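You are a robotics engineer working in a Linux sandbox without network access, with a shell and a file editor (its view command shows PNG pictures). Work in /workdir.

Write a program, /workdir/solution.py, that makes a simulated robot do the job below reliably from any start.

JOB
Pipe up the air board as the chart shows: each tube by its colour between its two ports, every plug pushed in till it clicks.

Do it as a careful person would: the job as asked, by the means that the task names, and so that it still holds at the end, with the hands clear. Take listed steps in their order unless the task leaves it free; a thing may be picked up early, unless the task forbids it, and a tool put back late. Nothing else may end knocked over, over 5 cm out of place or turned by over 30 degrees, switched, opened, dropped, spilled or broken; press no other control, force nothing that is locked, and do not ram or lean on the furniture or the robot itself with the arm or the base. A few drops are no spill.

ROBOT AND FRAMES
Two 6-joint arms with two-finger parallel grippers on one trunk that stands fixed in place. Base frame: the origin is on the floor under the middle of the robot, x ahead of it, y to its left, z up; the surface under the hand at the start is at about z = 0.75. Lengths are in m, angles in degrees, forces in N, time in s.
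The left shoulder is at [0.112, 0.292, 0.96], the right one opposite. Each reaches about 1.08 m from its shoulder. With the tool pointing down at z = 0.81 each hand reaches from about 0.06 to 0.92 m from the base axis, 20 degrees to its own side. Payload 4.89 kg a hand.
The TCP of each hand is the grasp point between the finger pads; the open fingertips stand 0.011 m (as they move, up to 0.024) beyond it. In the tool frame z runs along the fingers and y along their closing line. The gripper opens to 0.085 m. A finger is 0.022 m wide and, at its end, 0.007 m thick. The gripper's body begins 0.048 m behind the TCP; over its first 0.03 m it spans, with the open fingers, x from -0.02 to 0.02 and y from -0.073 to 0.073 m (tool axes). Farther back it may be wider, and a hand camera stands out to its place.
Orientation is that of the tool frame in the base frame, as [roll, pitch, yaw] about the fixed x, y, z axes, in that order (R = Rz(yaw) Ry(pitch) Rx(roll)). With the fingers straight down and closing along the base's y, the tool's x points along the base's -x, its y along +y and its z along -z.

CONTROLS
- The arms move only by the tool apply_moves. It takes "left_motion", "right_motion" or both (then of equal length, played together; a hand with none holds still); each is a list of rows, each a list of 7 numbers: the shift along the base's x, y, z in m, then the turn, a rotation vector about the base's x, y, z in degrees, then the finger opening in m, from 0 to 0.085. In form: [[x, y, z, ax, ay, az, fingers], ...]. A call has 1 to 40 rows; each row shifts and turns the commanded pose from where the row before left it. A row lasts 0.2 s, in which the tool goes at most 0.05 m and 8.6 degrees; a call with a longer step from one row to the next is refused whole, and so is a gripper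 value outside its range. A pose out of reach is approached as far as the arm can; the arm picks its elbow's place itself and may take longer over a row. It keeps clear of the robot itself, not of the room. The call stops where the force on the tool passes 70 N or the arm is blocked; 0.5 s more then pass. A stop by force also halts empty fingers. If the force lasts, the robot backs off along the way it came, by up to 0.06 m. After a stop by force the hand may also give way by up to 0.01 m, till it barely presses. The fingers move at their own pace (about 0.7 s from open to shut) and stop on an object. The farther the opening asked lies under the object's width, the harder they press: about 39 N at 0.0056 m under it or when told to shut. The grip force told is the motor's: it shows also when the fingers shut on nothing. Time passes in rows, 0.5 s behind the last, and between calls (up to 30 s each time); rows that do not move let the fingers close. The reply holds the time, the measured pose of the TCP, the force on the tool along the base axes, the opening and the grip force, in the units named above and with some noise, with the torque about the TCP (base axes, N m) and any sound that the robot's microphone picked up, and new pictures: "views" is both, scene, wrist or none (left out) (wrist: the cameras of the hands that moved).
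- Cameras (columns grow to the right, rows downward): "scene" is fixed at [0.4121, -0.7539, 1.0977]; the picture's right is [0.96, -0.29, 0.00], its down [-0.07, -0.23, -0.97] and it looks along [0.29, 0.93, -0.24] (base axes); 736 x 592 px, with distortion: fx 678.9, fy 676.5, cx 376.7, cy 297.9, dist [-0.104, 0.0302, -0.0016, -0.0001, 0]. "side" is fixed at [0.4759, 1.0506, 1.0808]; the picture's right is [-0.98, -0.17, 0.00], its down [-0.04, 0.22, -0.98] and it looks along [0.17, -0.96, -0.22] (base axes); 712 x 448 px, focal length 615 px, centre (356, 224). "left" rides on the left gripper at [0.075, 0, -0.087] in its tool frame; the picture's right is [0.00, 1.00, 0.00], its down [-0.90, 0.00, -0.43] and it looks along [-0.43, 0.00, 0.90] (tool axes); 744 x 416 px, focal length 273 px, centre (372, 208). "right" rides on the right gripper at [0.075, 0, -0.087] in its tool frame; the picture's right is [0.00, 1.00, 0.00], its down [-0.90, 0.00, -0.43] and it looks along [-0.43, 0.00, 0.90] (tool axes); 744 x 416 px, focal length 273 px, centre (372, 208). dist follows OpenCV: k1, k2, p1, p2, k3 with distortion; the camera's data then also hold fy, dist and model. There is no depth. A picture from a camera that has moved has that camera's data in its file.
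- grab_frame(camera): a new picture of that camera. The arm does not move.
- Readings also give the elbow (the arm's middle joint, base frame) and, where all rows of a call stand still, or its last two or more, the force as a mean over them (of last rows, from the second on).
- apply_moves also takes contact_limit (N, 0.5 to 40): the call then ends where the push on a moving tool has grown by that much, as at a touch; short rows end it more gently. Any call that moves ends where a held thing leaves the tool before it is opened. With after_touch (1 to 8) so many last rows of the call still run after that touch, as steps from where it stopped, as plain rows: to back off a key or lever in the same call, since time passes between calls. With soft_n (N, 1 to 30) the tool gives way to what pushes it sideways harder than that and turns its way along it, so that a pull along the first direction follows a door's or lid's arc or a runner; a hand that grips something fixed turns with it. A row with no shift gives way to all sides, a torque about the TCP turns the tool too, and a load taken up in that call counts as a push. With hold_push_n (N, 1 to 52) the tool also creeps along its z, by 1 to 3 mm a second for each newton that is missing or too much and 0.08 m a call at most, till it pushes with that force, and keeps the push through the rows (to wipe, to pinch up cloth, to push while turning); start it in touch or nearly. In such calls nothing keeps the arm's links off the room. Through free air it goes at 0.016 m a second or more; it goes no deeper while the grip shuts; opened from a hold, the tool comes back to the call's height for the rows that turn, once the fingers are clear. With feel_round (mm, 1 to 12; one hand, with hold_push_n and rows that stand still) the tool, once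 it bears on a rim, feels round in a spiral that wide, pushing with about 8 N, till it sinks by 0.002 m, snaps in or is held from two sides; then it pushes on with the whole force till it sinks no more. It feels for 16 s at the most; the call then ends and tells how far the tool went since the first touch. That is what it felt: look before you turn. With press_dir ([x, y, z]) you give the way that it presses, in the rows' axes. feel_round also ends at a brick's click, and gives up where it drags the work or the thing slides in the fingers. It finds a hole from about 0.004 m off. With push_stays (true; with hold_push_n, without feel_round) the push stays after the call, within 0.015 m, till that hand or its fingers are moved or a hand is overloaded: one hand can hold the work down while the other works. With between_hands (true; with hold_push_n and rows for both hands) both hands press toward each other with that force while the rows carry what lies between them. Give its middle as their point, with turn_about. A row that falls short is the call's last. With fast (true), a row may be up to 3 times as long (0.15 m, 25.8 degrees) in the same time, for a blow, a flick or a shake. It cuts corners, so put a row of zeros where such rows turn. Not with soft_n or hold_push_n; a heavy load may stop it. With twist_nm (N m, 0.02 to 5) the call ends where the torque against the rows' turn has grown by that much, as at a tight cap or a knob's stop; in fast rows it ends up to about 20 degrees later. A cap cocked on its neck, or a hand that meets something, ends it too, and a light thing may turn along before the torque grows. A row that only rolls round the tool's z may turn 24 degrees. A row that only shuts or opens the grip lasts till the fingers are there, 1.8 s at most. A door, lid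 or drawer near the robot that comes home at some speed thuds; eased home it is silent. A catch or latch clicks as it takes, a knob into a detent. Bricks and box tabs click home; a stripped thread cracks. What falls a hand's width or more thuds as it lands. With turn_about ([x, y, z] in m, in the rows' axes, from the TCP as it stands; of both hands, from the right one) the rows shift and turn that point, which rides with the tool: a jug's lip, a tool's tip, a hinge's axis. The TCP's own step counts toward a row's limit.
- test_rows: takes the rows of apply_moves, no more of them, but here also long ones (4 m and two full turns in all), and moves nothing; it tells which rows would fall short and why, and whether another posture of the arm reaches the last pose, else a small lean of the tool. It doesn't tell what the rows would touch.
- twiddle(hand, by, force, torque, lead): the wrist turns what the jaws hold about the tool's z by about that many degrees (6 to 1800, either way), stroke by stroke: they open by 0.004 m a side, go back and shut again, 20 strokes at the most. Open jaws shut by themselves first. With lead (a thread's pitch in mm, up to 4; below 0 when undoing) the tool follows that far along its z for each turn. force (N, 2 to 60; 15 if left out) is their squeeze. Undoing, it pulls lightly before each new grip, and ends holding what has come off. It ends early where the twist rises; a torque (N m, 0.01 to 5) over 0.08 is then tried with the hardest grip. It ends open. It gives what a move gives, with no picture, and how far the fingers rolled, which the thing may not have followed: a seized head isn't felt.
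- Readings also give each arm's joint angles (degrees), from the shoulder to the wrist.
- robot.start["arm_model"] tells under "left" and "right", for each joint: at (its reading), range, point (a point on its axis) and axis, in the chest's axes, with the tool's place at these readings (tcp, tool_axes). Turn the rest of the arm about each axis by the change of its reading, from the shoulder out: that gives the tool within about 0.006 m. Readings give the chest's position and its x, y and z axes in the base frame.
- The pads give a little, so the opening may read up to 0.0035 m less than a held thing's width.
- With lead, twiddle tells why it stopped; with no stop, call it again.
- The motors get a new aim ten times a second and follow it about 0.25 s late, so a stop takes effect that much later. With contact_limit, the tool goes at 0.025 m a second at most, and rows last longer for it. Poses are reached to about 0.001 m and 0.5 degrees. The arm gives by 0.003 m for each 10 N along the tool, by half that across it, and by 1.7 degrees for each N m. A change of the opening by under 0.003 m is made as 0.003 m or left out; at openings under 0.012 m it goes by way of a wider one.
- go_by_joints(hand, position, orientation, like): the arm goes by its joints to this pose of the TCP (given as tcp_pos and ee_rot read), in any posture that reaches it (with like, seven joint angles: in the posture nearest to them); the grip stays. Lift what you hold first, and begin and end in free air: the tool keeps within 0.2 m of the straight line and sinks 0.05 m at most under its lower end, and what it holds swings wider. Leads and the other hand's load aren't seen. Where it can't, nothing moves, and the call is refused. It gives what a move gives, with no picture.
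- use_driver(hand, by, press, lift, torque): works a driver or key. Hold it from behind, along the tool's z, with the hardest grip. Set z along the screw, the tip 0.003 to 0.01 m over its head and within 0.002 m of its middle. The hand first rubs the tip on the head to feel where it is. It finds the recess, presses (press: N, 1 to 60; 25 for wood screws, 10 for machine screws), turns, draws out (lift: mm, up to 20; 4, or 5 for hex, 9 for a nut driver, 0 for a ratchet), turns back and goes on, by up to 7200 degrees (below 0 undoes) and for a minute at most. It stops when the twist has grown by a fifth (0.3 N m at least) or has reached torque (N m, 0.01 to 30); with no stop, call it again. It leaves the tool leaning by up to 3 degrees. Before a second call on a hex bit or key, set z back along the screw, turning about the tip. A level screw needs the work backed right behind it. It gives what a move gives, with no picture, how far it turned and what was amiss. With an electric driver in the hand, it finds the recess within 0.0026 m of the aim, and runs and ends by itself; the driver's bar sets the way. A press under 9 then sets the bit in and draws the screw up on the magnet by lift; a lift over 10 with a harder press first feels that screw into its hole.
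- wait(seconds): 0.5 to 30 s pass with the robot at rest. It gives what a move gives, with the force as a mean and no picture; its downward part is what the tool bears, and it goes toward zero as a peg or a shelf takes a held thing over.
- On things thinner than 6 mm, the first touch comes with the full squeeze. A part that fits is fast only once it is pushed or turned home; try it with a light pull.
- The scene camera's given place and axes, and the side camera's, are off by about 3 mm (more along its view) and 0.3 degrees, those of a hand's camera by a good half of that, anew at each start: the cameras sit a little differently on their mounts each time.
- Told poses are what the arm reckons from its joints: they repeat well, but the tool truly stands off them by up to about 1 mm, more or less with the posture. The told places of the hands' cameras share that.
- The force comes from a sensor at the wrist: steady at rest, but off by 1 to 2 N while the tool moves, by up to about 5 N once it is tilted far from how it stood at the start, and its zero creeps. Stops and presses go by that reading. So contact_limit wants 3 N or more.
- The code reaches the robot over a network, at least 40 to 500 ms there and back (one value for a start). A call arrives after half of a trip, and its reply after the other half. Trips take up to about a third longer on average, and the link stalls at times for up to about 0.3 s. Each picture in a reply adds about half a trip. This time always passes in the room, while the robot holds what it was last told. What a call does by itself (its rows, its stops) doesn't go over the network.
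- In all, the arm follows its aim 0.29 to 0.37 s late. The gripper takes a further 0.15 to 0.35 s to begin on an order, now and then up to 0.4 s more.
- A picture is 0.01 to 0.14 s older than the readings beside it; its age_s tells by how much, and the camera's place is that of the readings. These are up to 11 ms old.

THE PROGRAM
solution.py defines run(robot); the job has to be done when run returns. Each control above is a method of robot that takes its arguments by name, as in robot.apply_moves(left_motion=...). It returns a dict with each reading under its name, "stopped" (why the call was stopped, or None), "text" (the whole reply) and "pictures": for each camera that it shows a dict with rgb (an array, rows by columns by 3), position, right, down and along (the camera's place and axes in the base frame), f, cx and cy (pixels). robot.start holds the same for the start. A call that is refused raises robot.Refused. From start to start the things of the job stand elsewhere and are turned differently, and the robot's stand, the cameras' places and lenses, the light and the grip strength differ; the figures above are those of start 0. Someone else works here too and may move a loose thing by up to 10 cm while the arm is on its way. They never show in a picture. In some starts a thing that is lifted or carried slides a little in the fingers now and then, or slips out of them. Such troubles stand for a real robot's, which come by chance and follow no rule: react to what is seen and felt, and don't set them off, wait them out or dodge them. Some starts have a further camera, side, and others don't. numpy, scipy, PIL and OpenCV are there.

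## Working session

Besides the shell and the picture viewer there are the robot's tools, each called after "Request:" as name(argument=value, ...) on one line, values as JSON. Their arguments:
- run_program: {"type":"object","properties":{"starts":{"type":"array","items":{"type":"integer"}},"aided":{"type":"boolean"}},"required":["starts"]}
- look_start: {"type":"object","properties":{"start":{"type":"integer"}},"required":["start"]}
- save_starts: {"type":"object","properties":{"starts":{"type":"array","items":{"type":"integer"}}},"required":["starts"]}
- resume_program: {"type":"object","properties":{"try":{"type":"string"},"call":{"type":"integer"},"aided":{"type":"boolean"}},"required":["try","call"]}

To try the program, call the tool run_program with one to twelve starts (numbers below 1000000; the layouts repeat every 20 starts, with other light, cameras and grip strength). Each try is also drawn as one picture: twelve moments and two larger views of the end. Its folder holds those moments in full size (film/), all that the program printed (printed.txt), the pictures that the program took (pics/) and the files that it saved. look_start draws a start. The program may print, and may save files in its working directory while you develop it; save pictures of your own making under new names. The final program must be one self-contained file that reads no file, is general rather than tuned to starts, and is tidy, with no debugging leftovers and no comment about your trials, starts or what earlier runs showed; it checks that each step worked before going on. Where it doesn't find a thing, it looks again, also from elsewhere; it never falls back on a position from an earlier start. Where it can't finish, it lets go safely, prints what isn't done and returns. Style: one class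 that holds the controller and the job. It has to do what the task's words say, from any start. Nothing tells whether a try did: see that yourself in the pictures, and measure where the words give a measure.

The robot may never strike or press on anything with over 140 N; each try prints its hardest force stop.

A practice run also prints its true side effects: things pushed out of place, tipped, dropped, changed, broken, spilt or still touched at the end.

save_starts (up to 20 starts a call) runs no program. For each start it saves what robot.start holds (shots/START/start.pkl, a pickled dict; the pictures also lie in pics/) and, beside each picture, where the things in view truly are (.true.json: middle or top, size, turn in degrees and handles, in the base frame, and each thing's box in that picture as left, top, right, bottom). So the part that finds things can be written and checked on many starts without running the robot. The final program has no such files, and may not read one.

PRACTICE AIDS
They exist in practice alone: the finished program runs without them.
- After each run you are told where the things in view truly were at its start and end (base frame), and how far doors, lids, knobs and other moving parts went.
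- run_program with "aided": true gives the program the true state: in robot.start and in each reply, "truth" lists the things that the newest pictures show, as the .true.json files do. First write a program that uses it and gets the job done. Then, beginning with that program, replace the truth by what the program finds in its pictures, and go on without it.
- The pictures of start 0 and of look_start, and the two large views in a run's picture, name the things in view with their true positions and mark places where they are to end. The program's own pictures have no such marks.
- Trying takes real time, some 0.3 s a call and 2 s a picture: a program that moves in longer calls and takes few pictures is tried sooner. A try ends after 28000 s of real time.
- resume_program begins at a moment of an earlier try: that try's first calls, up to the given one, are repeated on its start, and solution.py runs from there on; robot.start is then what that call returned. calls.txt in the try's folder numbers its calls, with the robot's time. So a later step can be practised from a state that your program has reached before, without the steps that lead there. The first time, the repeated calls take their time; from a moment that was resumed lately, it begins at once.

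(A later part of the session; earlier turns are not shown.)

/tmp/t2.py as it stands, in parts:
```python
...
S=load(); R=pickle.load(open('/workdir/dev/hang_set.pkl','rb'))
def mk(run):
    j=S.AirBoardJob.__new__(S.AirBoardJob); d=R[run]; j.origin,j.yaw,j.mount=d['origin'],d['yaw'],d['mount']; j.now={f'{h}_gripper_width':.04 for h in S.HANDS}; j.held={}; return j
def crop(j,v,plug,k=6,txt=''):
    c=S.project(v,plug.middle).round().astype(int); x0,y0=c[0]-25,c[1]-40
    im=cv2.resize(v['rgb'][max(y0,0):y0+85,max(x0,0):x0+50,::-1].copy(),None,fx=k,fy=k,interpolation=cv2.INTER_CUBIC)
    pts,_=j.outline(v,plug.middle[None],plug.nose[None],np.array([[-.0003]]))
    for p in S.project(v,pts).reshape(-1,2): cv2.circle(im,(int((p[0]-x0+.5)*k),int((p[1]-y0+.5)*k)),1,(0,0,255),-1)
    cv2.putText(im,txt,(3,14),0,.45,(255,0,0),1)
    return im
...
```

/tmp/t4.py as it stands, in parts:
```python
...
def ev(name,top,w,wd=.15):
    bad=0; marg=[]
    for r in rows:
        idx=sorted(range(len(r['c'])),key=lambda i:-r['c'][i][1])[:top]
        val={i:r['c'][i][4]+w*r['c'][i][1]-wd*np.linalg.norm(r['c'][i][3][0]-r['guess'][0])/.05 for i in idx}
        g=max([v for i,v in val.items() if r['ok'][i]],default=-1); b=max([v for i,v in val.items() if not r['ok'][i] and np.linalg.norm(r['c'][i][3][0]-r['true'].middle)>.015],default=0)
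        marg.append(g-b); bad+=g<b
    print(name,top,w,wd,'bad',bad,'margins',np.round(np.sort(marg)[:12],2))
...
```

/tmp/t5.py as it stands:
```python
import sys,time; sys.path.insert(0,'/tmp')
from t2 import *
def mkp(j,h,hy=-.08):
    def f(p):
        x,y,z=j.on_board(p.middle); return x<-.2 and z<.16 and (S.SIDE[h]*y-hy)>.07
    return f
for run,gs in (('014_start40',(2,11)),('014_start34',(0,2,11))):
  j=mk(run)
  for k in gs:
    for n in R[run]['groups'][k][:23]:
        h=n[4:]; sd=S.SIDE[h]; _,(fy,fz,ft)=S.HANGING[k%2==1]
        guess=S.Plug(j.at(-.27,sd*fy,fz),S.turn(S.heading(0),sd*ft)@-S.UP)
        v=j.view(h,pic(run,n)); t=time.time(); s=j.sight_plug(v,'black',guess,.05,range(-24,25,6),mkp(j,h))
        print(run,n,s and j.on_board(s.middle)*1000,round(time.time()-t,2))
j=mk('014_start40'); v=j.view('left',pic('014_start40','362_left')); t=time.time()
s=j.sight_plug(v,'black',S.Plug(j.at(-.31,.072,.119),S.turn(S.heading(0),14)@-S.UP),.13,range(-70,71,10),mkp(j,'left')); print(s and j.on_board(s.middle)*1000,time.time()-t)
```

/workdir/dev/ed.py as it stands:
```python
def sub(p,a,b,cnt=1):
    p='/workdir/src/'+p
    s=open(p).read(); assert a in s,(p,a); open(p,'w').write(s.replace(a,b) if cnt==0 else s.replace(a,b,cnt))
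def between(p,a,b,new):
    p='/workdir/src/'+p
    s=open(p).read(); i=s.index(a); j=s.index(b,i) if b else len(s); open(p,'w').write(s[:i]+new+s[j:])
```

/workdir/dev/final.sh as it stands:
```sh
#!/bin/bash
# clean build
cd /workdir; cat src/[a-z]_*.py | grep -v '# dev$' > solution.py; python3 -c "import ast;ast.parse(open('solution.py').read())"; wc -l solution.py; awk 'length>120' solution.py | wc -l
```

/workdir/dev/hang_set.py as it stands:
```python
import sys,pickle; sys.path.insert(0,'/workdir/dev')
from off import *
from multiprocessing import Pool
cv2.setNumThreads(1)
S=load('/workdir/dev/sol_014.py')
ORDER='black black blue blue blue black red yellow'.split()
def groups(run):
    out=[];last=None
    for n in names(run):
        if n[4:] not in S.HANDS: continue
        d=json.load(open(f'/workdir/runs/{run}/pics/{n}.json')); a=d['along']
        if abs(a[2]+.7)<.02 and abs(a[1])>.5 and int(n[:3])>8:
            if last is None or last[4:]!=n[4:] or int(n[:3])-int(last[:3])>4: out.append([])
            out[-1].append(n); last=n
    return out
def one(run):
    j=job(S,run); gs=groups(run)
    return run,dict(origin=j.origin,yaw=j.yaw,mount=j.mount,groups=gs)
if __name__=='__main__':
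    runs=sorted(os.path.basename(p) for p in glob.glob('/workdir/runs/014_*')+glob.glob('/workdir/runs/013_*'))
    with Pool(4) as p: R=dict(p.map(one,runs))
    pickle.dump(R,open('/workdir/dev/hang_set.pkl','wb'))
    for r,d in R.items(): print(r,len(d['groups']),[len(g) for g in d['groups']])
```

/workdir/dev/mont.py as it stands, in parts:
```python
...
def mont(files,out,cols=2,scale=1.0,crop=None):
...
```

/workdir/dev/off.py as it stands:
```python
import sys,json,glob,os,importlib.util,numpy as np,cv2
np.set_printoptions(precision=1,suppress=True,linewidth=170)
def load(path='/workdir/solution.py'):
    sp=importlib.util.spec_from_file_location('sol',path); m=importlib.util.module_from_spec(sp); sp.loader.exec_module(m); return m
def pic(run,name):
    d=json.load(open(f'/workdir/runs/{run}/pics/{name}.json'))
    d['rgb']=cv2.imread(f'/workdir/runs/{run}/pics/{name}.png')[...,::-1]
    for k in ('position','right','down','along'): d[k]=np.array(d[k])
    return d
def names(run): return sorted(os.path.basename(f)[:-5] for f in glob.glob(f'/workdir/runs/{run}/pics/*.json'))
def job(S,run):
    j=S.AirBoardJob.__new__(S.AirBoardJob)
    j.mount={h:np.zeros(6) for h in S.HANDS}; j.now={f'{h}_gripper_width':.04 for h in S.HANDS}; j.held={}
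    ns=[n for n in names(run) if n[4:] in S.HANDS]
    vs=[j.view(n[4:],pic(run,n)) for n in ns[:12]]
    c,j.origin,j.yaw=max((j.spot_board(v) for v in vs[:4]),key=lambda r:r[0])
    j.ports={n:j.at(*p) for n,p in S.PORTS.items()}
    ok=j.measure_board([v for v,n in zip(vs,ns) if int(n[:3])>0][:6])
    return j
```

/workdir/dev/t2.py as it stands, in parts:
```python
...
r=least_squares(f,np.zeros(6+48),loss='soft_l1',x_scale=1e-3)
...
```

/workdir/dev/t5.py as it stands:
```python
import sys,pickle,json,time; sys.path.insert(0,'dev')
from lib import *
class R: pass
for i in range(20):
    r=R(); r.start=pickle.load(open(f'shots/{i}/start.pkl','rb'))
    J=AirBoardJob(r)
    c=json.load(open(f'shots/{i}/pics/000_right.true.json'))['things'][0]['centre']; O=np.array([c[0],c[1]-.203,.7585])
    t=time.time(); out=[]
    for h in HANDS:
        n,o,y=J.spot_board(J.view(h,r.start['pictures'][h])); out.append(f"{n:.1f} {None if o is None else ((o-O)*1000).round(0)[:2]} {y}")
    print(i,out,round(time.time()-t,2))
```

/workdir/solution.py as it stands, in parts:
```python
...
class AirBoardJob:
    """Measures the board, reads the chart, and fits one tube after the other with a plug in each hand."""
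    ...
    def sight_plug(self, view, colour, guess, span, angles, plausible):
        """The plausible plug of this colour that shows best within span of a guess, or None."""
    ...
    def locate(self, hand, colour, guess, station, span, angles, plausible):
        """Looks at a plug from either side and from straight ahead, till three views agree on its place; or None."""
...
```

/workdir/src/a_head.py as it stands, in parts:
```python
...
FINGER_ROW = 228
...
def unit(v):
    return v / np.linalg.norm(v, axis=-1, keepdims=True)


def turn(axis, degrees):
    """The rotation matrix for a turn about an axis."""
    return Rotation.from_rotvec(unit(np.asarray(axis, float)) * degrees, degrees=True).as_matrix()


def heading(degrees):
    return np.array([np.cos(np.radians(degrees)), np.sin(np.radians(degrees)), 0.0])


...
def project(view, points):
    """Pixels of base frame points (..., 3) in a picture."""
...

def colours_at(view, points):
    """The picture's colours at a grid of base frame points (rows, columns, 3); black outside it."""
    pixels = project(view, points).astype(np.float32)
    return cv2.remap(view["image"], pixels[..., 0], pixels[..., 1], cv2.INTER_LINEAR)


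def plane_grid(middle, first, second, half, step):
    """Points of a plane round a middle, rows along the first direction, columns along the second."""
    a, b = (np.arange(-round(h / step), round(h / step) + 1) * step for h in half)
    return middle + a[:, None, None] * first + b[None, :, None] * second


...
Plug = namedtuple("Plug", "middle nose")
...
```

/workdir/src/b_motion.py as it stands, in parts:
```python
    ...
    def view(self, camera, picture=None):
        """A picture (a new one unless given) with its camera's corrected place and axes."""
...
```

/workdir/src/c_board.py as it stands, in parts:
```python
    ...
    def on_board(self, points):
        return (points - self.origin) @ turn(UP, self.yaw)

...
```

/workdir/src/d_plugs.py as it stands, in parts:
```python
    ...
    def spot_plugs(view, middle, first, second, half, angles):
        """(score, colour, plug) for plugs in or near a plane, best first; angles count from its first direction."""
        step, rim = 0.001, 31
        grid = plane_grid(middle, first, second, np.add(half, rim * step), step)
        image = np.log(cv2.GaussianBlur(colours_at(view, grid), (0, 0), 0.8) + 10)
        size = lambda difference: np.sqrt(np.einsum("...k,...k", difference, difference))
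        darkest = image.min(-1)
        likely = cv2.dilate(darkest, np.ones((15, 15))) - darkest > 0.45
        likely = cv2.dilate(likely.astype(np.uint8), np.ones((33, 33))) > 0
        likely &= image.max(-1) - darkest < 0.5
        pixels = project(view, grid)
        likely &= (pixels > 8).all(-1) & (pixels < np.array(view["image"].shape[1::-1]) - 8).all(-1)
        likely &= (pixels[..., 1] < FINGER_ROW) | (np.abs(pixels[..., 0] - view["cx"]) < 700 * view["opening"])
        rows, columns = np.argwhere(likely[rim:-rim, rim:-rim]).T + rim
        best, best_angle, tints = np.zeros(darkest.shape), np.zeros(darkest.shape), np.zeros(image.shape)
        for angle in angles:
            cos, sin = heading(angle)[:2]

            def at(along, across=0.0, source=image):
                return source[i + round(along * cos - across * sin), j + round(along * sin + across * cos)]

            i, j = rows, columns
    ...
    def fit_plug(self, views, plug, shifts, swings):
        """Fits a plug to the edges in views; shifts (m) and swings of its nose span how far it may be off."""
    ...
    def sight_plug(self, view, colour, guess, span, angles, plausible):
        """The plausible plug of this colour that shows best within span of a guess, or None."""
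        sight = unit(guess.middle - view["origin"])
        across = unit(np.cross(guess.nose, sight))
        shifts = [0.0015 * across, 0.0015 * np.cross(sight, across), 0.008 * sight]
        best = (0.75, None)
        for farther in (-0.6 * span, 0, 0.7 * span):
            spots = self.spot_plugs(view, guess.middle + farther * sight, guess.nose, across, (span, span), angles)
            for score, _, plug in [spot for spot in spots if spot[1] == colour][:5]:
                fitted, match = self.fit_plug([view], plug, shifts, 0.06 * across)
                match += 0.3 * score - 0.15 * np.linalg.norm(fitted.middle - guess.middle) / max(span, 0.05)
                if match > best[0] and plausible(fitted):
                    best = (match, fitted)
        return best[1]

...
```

```bash
cd /workdir && cat >> /tmp/t4.py <<'EOF'
for col in S.HUES:
    t=np.array([max([c[4]+.3*c[1]-3*np.linalg.norm(c[3][0]-r['guess'][0]) for c,o in zip(r['c'],r['ok']) if o],default=0) for r in rows if r['colour']==col])
    f=np.array([max([c[4]+.3*c[1]-3*np.linalg.norm(c[3][0]-r['guess'][0]) for c in r['c'] if np.linalg.norm(c[3][0]-r['true'].middle)>.04],default=0) for r in rows if r['colour']==col])
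    print(col,'true',np.percentile(t,[0,2,50,100]),'false',np.percentile(f,[50,90,98,100]))
EOF
python3 /tmp/t4.py | tail -4; cat > /tmp/t6.py <<'EOF'
import sys; sys.path.insert(0,'/tmp')
from t2 import *
j=mk('014_start34'); view=j.view('left',pic('014_start34','342_left'))
guess=S.Plug(j.at(-.27,.072,.079),S.turn(S.heading(0),14)@-S.UP); span=.05
sight = S.unit(guess.middle - view["origin"]); across = S.unit(np.cross(guess.nose, sight)); ims=[]
for far in (-.6,0,.7):
    for sc,c,plug in j.spot_plugs(view,guess.middle+far*span*sight,guess.nose,across,(span,span),range(-24,25,6))[:4]:
        f,m=j.fit_plug([view],plug,[0.0015 * across, 0.0015 * np.cross(sight, across), 0.008 * sight],.06*across)
        print('    ',far,c,round(sc,2),j.on_board(plug.middle)*1000,'->',j.on_board(f.middle)*1000,round(m,2))
        if m>.85: ims.append(crop(j,view,f,4,f'{m:.2f}'))
ims.append(view['rgb'][60:400,270:470,::-1])
mont(ims,'/workdir/v/a.png',6)
EOF
python3 /tmp/t6.py
```

```text
red true [1.   1.03 1.23 1.49] false [0.5  0.88 1.   1.02]
yellow true [0.88 0.94 1.14 1.38] false [0.41 0.74 0.81 0.85]
blue true [0.9  0.96 1.17 1.41] false [0.44 0.72 0.81 0.88]
black true [1.03 1.07 1.3  1.58] false [0.85 0.97 1.03 1.1 ]
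     -0.6 black 0.46 [-257.9   88.   143.5] -> [-258.5   86.9  145.4] 0.6
     -0.6 black 0.45 [-282.9   81.2  128.4] -> [-278.8   77.1  126.5] 0.92
     -0.6 black 0.28 [-273.6   91.9  101.2] -> [-267.3   77.6   87.8] 0.89
     -0.6 black 0.27 [-237.5  102.6  119.3] -> [-233.1   96.6  114.1] 0.6
     0 black 0.6 [-274.6   61.9  111.5] -> [-281.7   79.4  136.5] 0.99
     0 black 0.47 [-263.5   74.6   79.6] -> [-258.9   62.9   70. ] 0.98
     0 black 0.22 [-253.3   75.2   94.2] -> [-257.8   80.5  102. ] 0.5
     0 black 0.21 [-244.1   70.2  130.1] -> [-244.6   76.7  136.5] 0.52
     0.7 black 0.63 [-261.2   40.5   94.1] -> [-262.    47.7   99.9] 1.01
     0.7 black 0.53 [-251.9   54.1   55.3] -> [-257.7   60.8   67.2] 0.97
     0.7 black 0.23 [-243.6   51.1   81.3] -> [-248.7   43.8   76. ] 0.86
```

View /workdir/v/a.png

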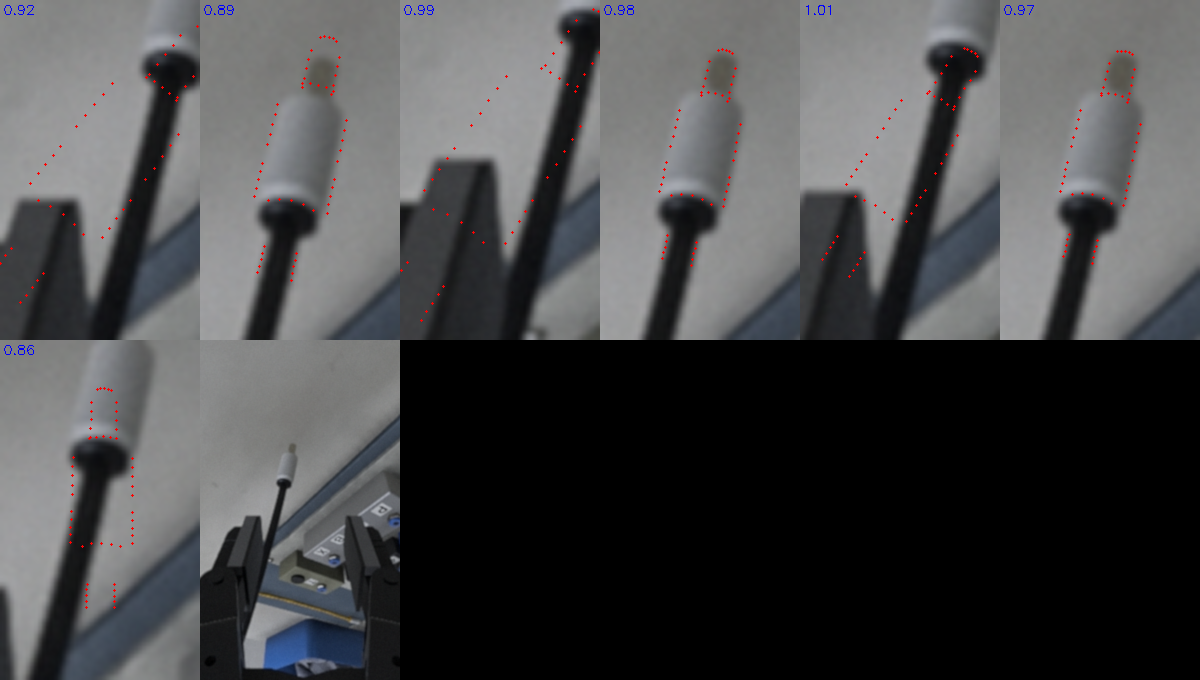

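```bash
cd /workdir && cat > /tmp/t7.py <<'EOF'
exec(open('/tmp/t4.py').read().split('def ev(')[0])
np.set_printoptions(precision=2)
def spread(view,plug):
    side=S.unit(np.cross(plug.nose,plug.middle-view['origin']))
    g=S.plane_grid(plug.middle,plug.nose,side,(0.009,0.0045),0.0015)
    c=np.log(S.colours_at(view,g).min(-1)+10)
    return c.std(), np.ptp(c)
js={}
for r in rows:
    j=js.setdefault(r['run'],None) or mk(r['run']); js[r['run']]=j
    v=j.view(r['name'][4:],pic(r['run'],r['name']))
    r['sp']=[spread(v,S.Plug(*c[3])) for c in r['c']]
    r['px']=[S.project(v,c[3][0]-.02*c[3][1])-(372,0) for c in r['c']]
pickle.dump([{k:(tuple(v) if k=='true' else v) for k,v in r.items()} for r in rows],open('/workdir/dev/hang_rows.pkl','wb'))
for col in S.HUES:
    T=np.array([max([(c[4],*s) for c,o,s in zip(r['c'],r['ok'],r['sp']) if o]) for r in rows if r['colour']==col])
    F=np.array([(c[4],*s) for r in rows if r['colour']==col for c,s in zip(r['c'],r['sp']) if np.linalg.norm(c[3][0]-r['true'].middle)>.04 and c[4]>.8])
    print(col,'true std',np.percentile(T[:,1],[50,98,100]),'ptp',np.percentile(T[:,2],[50,98,100]),'false',len(F),np.percentile(F[:,1],[0,2,10,25,50]),np.percentile(F[:,2],[0,2,10,25,50]))
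for w in (0,.5,1,2):
    marg=[]
    for r in rows:
        val=[c[4]+.3*c[1]-3*np.linalg.norm(c[3][0]-r['guess'][0])-w*max(s[0]-.1,0) for c,s in zip(r['c'],r['sp'])]
        g=max([v for v,o in zip(val,r['ok']) if o]); b=max([v for v,c in zip(val,r['c']) if np.linalg.norm(c[3][0]-r['true'].middle)>.03],default=0)
        marg.append((g-b,g,b))
    marg=np.array(marg); print(w,np.sort(marg[:,0])[:10],np.sort(marg[:,1])[:3],np.sort(marg[:,2])[-5:])
EOF
python3 /tmp/t7.py
```

```text
red true std [0.24 0.31 0.36] ptp [1.41 1.81 1.89] false 47 [0.04 0.04 0.29 0.43 0.52] [0.15 0.19 1.35 1.59 1.77]
yellow true std [0.2  0.28 0.31] ptp [1.19 1.71 1.91] false 11 [0.2  0.25 0.45 0.49 0.55] [1.57 1.57 1.58 1.68 1.76]
blue true std [0.21 0.3  0.33] ptp [1.3  1.71 1.87] false 45 [0.02 0.2  0.45 0.49 0.64] [0.09 1.11 1.52 1.59 1.67]
black true std [0.27 0.36 0.43] ptp [1.61 2.07 2.43] false 656 [0.01 0.02 0.04 0.13 0.4 ] [0.05 0.09 0.26 1.01 1.71]
0 [0.1  0.11 0.13 0.14 0.15 0.15 0.15 0.15 0.16 0.16] [0.88 0.9  0.91] [1.1  1.11 1.11 1.12 1.13]
0.5 [0.06 0.14 0.14 0.15 0.16 0.16 0.17 0.17 0.2  0.2 ] [0.82 0.85 0.86] [0.98 0.98 0.99 0.99 0.99]
1 [-0.11  0.04  0.07  0.08  0.09  0.1   0.11  0.13  0.14  0.15] [0.74 0.76 0.77] [0.96 0.97 0.97 0.98 0.99]
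2 [-0.44 -0.15 -0.14 -0.13 -0.08 -0.06 -0.01 -0.    0.    0.  ] [0.4  0.57 0.61] [0.95 0.96 0.97 0.97 0.99]
```

```bash
cd /workdir && cat > /tmp/t8.py <<'EOF'
import sys; sys.path.insert(0,'/workdir/dev')
from hang_cands import *
rows=pickle.load(open('/workdir/dev/hang_rows.pkl','rb'))
T=np.array([max([(c[4],*s) for c,o,s in zip(r['c'],r['ok'],r['px']) if o]) for r in rows])
F=np.array([(c[4],*s) for r in rows for c,s in zip(r['c'],r['px']) if np.linalg.norm(c[3][0]-r['true'][0])>.035 and c[4]>.8])
im=cv2.resize(pic('014_start34','342_left')['rgb'][120:340,272:472,::-1],None,fx=4,fy=4)
for A,col in ((T,(0,255,0)),(F,(0,0,255))):
    for m,x,y in A: cv2.circle(im,(int((x+100)*4),int((y-120)*4)),2 if m>.92 else 1,col,-1)
cv2.imwrite('/workdir/v/a.png',im)
EOF
python3 /tmp/t8.py
```

```text
(no output)
```

View /workdir/v/a.png

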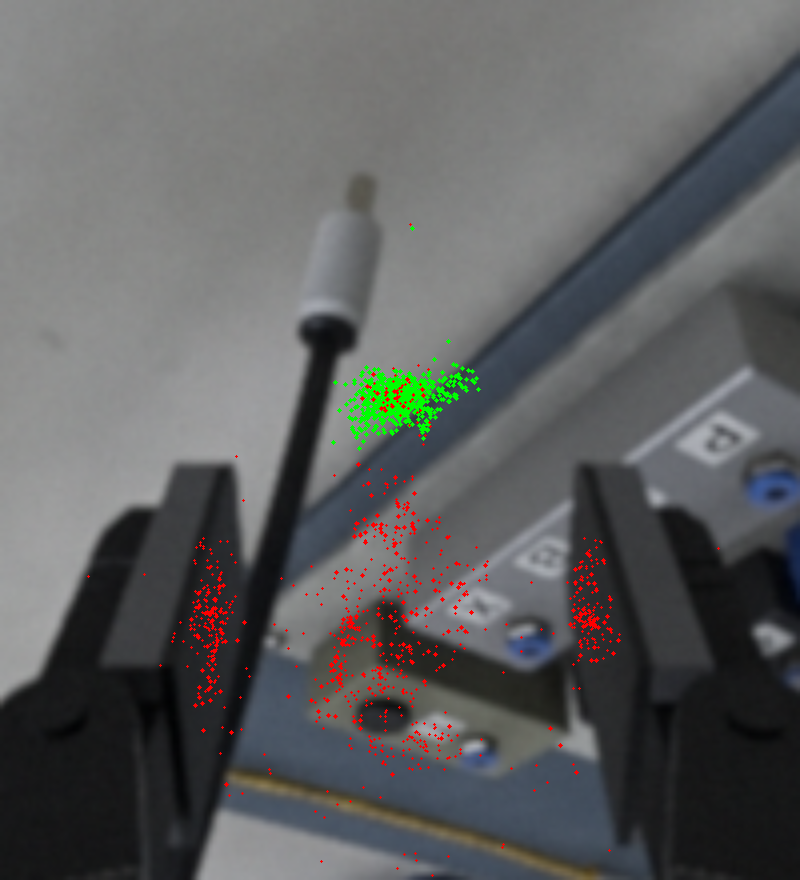

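```bash
cd /workdir && cat > /tmp/t9.py <<'EOF'
import sys; sys.path.insert(0,'/workdir/dev')
from hang_cands import *
np.set_printoptions(precision=2)
rows=pickle.load(open('/workdir/dev/hang_rows.pkl','rb'))
for mask in (0,1):
  for w in (.5,.3,0):
    marg=[]
    for r in rows:
        val=[c[4]+w*c[1]-3*np.linalg.norm(c[3][0]-r['guess'][0])-mask*(p[1]>228 and abs(p[0])>28) for c,p in zip(r['c'],r['px'])]
        g=max([v for v,o in zip(val,r['ok']) if o]); b=max([v for v,c in zip(val,r['c']) if np.linalg.norm(c[3][0]-r['true'][0])>.035],default=0)
        marg.append((g-b,g,b))
    marg=np.array(marg); print(mask,w,np.sort(marg[:,0])[:10],np.sort(marg[:,1])[:3],np.sort(marg[:,2])[-5:])
EOF
python3 /tmp/t9.py
```

```text
0 0.5 [0.1  0.14 0.14 0.15 0.15 0.16 0.16 0.16 0.17 0.17] [0.99 1.   1.02] [1.22 1.23 1.24 1.26 1.28]
0 0.3 [0.11 0.13 0.14 0.15 0.15 0.15 0.16 0.16 0.16 0.17] [0.88 0.9  0.91] [1.08 1.08 1.1  1.12 1.13]
0 0 [0.04 0.04 0.08 0.09 0.1  0.11 0.11 0.11 0.12 0.12] [0.72 0.73 0.74] [0.92 0.93 0.94 0.95 0.98]
1 0.5 [0.1  0.14 0.14 0.15 0.15 0.16 0.16 0.16 0.17 0.17] [0.99 1.   1.02] [1.22 1.23 1.24 1.26 1.28]
1 0.3 [0.11 0.13 0.14 0.15 0.15 0.15 0.16 0.16 0.16 0.17] [0.88 0.9  0.91] [1.08 1.08 1.1  1.12 1.13]
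1 0 [0.04 0.04 0.08 0.09 0.1  0.11 0.11 0.11 0.12 0.12] [0.72 0.73 0.74] [0.92 0.93 0.94 0.95 0.98]
```

```bash
cd /workdir && cat > /tmp/ed5.py <<'EOF'
import sys; sys.path.insert(0,'/workdir/dev')
from ed import sub, between
sub('a_head.py','''def colours_at(view, points):''','''def in_sight(view, points):
    """Whether base frame points lie inside a hand's picture, and not behind its own fingers."""
    pixels = project(view, points)
    inside = (pixels > 8).all(-1) & (pixels < np.array(view["image"].shape[1::-1]) - 8).all(-1)
    return inside & ((pixels[..., 1] < FINGER_ROW) | (np.abs(pixels[..., 0] - view["cx"]) < 700 * view["opening"]))


def colours_at(view, points):''')
between('d_plugs.py','        likely &= image.max(-1) - darkest < 0.5','        rows, columns = np.argwhere','''        likely &= (image.max(-1) - darkest < 0.5) & in_sight(view, grid)
''')
sub('d_plugs.py','''match += 0.3 * score''','''match += 0.4 * score''')
sub('d_plugs.py','''                if match > best[0] and plausible(fitted):''','''                if match > best[0] and plausible(fitted) and in_sight(view, fitted.middle - 0.016 * fitted.nose):''')
EOF
python3 /tmp/ed5.py; dev/final.sh; python3 /tmp/t5.py | awk '{print $2,$3,$4,$5,$6}' | tail -12; sed -n '/def locate/,/return None/p' solution.py
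```

```text
1024 solution.py
0
336_left [-269.4 62.4 70. ]
337_left [-269.3 62.6 70.2] 1.13
338_left [-265.5 62.2 69.6] 1.16
339_left None 1.11  
340_left None 0.91  
341_left [-261.2 64.5 71.3] 1.11
342_left [-257.7 60.8 67.2] 1.06
343_left [-260.1 58.7 65.5] 1.11
344_left [-260. 58.2 65.1] 1.16
345_left [-262. 63.5 70. ]
346_left [-258.2 62. 68.5] 1.17
65.9 77.7] 1.2687227725982666  
    def locate(self, hand, colour, guess, station, span, angles, plausible):
        """Looks at a plug from either side and from straight ahead, till three views agree on its place; or None."""
        plug, sights, misses, last = guess, [], 0, None
        sides = cycle((1, -1, 0))
        side = next(sides)
        for _ in range(18):
            view = self.move({hand: [station(plug, side)]}, look=True)[hand] if last is None else self.glance(hand)
            seen = self.sight_plug(view, colour, plug, span, angles, plausible)
            if seen is None:
                plug, sights, misses, last, side = guess, [], misses + 1, None, next(sides)
                if misses > 2:
                    break
                continue
            if not sights and self.held:
                pixel = project(view, seen.middle)
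                moving, last = last is None or np.linalg.norm(pixel - last) > 1.2, pixel
                if moving:
                    continue
            sights, last, side = sights + [(view, seen)], None, next(sides)
            plug, gap = self.cross_sights(sights, plug)
            if gap > 0.0012 or np.linalg.norm(plug.middle - seen.middle) > 0.03:
                plug, sights = guess, []
            elif len(sights) == 3:
                swings = 0.03 * np.linalg.svd(plug.nose[None])[2][1:]
                return self.fit_plug([view for view, _ in sights], plug, 0.0005 * np.eye(3), swings)[0]
        return None
```

```bash
cd /workdir && cat > dev/pick_reg.py <<'EOF'
import sys,pickle,time; sys.path.insert(0,'/workdir/dev')
from off import *
from multiprocessing import Pool
cv2.setNumThreads(1)
S=load('/workdir/solution.py'); R=pickle.load(open('/workdir/dev/hang_set.pkl','rb'))
LANES={.203:'red',.243:'black',.283:'blue',.323:'blue',-.203:'blue',-.243:'black',-.283:'yellow',-.323:'black'}
def one(run):
    j=S.AirBoardJob.__new__(S.AirBoardJob); d=R[run]; j.origin,j.yaw,j.mount=d['origin'],d['yaw'],d['mount']; j.now={f'{h}_gripper_width':.023 for h in S.HANDS}; j.held={}
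    ns=[n for n in names(run) if n[4:] in S.HANDS]; out=[]; rng=np.random.default_rng(0); cnt=0; prev=[]
    for n in ns:
        p=json.load(open(f'/workdir/runs/{run}/pics/{n}.json')); x,y,z=j.on_board(np.array(p['position']))
        if not(p['along'][2]<-.88 and z<.215 and int(n[:3])>8): continue
        cnt+=1; prev.append(n)
        if z<.18:
            ly=min(LANES,key=lambda l:abs(l-y)); sg=-1 if p['along'][0]>0 else 1
            true=j.at(sg*.146,ly,.0065)
            if abs(x-sg*.221)>.02: out.append((run,n,'odd',x,y)); continue
            for m in prev[-3:]:
                v=j.view(m[4:],pic(run,m)); g=S.Plug(true+rng.normal(0,.003,3)*(1,1,0),S.heading(90-90*sg))
                s=j.sight_plug(v,LANES[ly],g,.02,range(-12,13,6),lambda p:abs(j.on_board(p.middle)[2]-.0065)<.03)
                if s is None: out.append((run,m,None)); continue
                ray=S.unit(s.middle-v['origin']); e=true-v['origin']; out.append((run,m,LANES[ly],np.linalg.norm(e-(e@ray)*ray)*1000,(s.middle-true)[2]*1000))
    print(run,cnt,flush=True)
    return out
if __name__=='__main__':
    with Pool(2) as p: res=sum(p.map(one,sorted(R),1),[])
    print([r for r in res if r[2] in(None,'odd')])
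    A=np.array([r[3:] for r in res if r[2] not in (None,'odd')]); print(len(A),np.percentile(A,[0,1,50,99,100],axis=0))
EOF
OMP_NUM_THREADS=1 OPENBLAS_NUM_THREADS=1 python3 dev/pick_reg.py | tr '\n' ';'
```

```text
013_start25 24;013_start24 24;013_start27 24;013_start26 24;013_start29 24;013_start28 24;013_start30 24;013_start32 24;014_start33 24;014_start34 24;014_start35 24;014_start36 24;014_start37 24;014_start38 24;014_start39 24;014_start40 24;014_start41 24;014_start42 24;[];432 [[  4.2 -14.5]; [  4.5 -13.8]; [  5.4  -9.9]; [  6.1  -3.8]; [  6.4   7.1]];
```

```bash
cd /workdir && cp solution.py dev/sol_016.py
```

```text
(no output)
```

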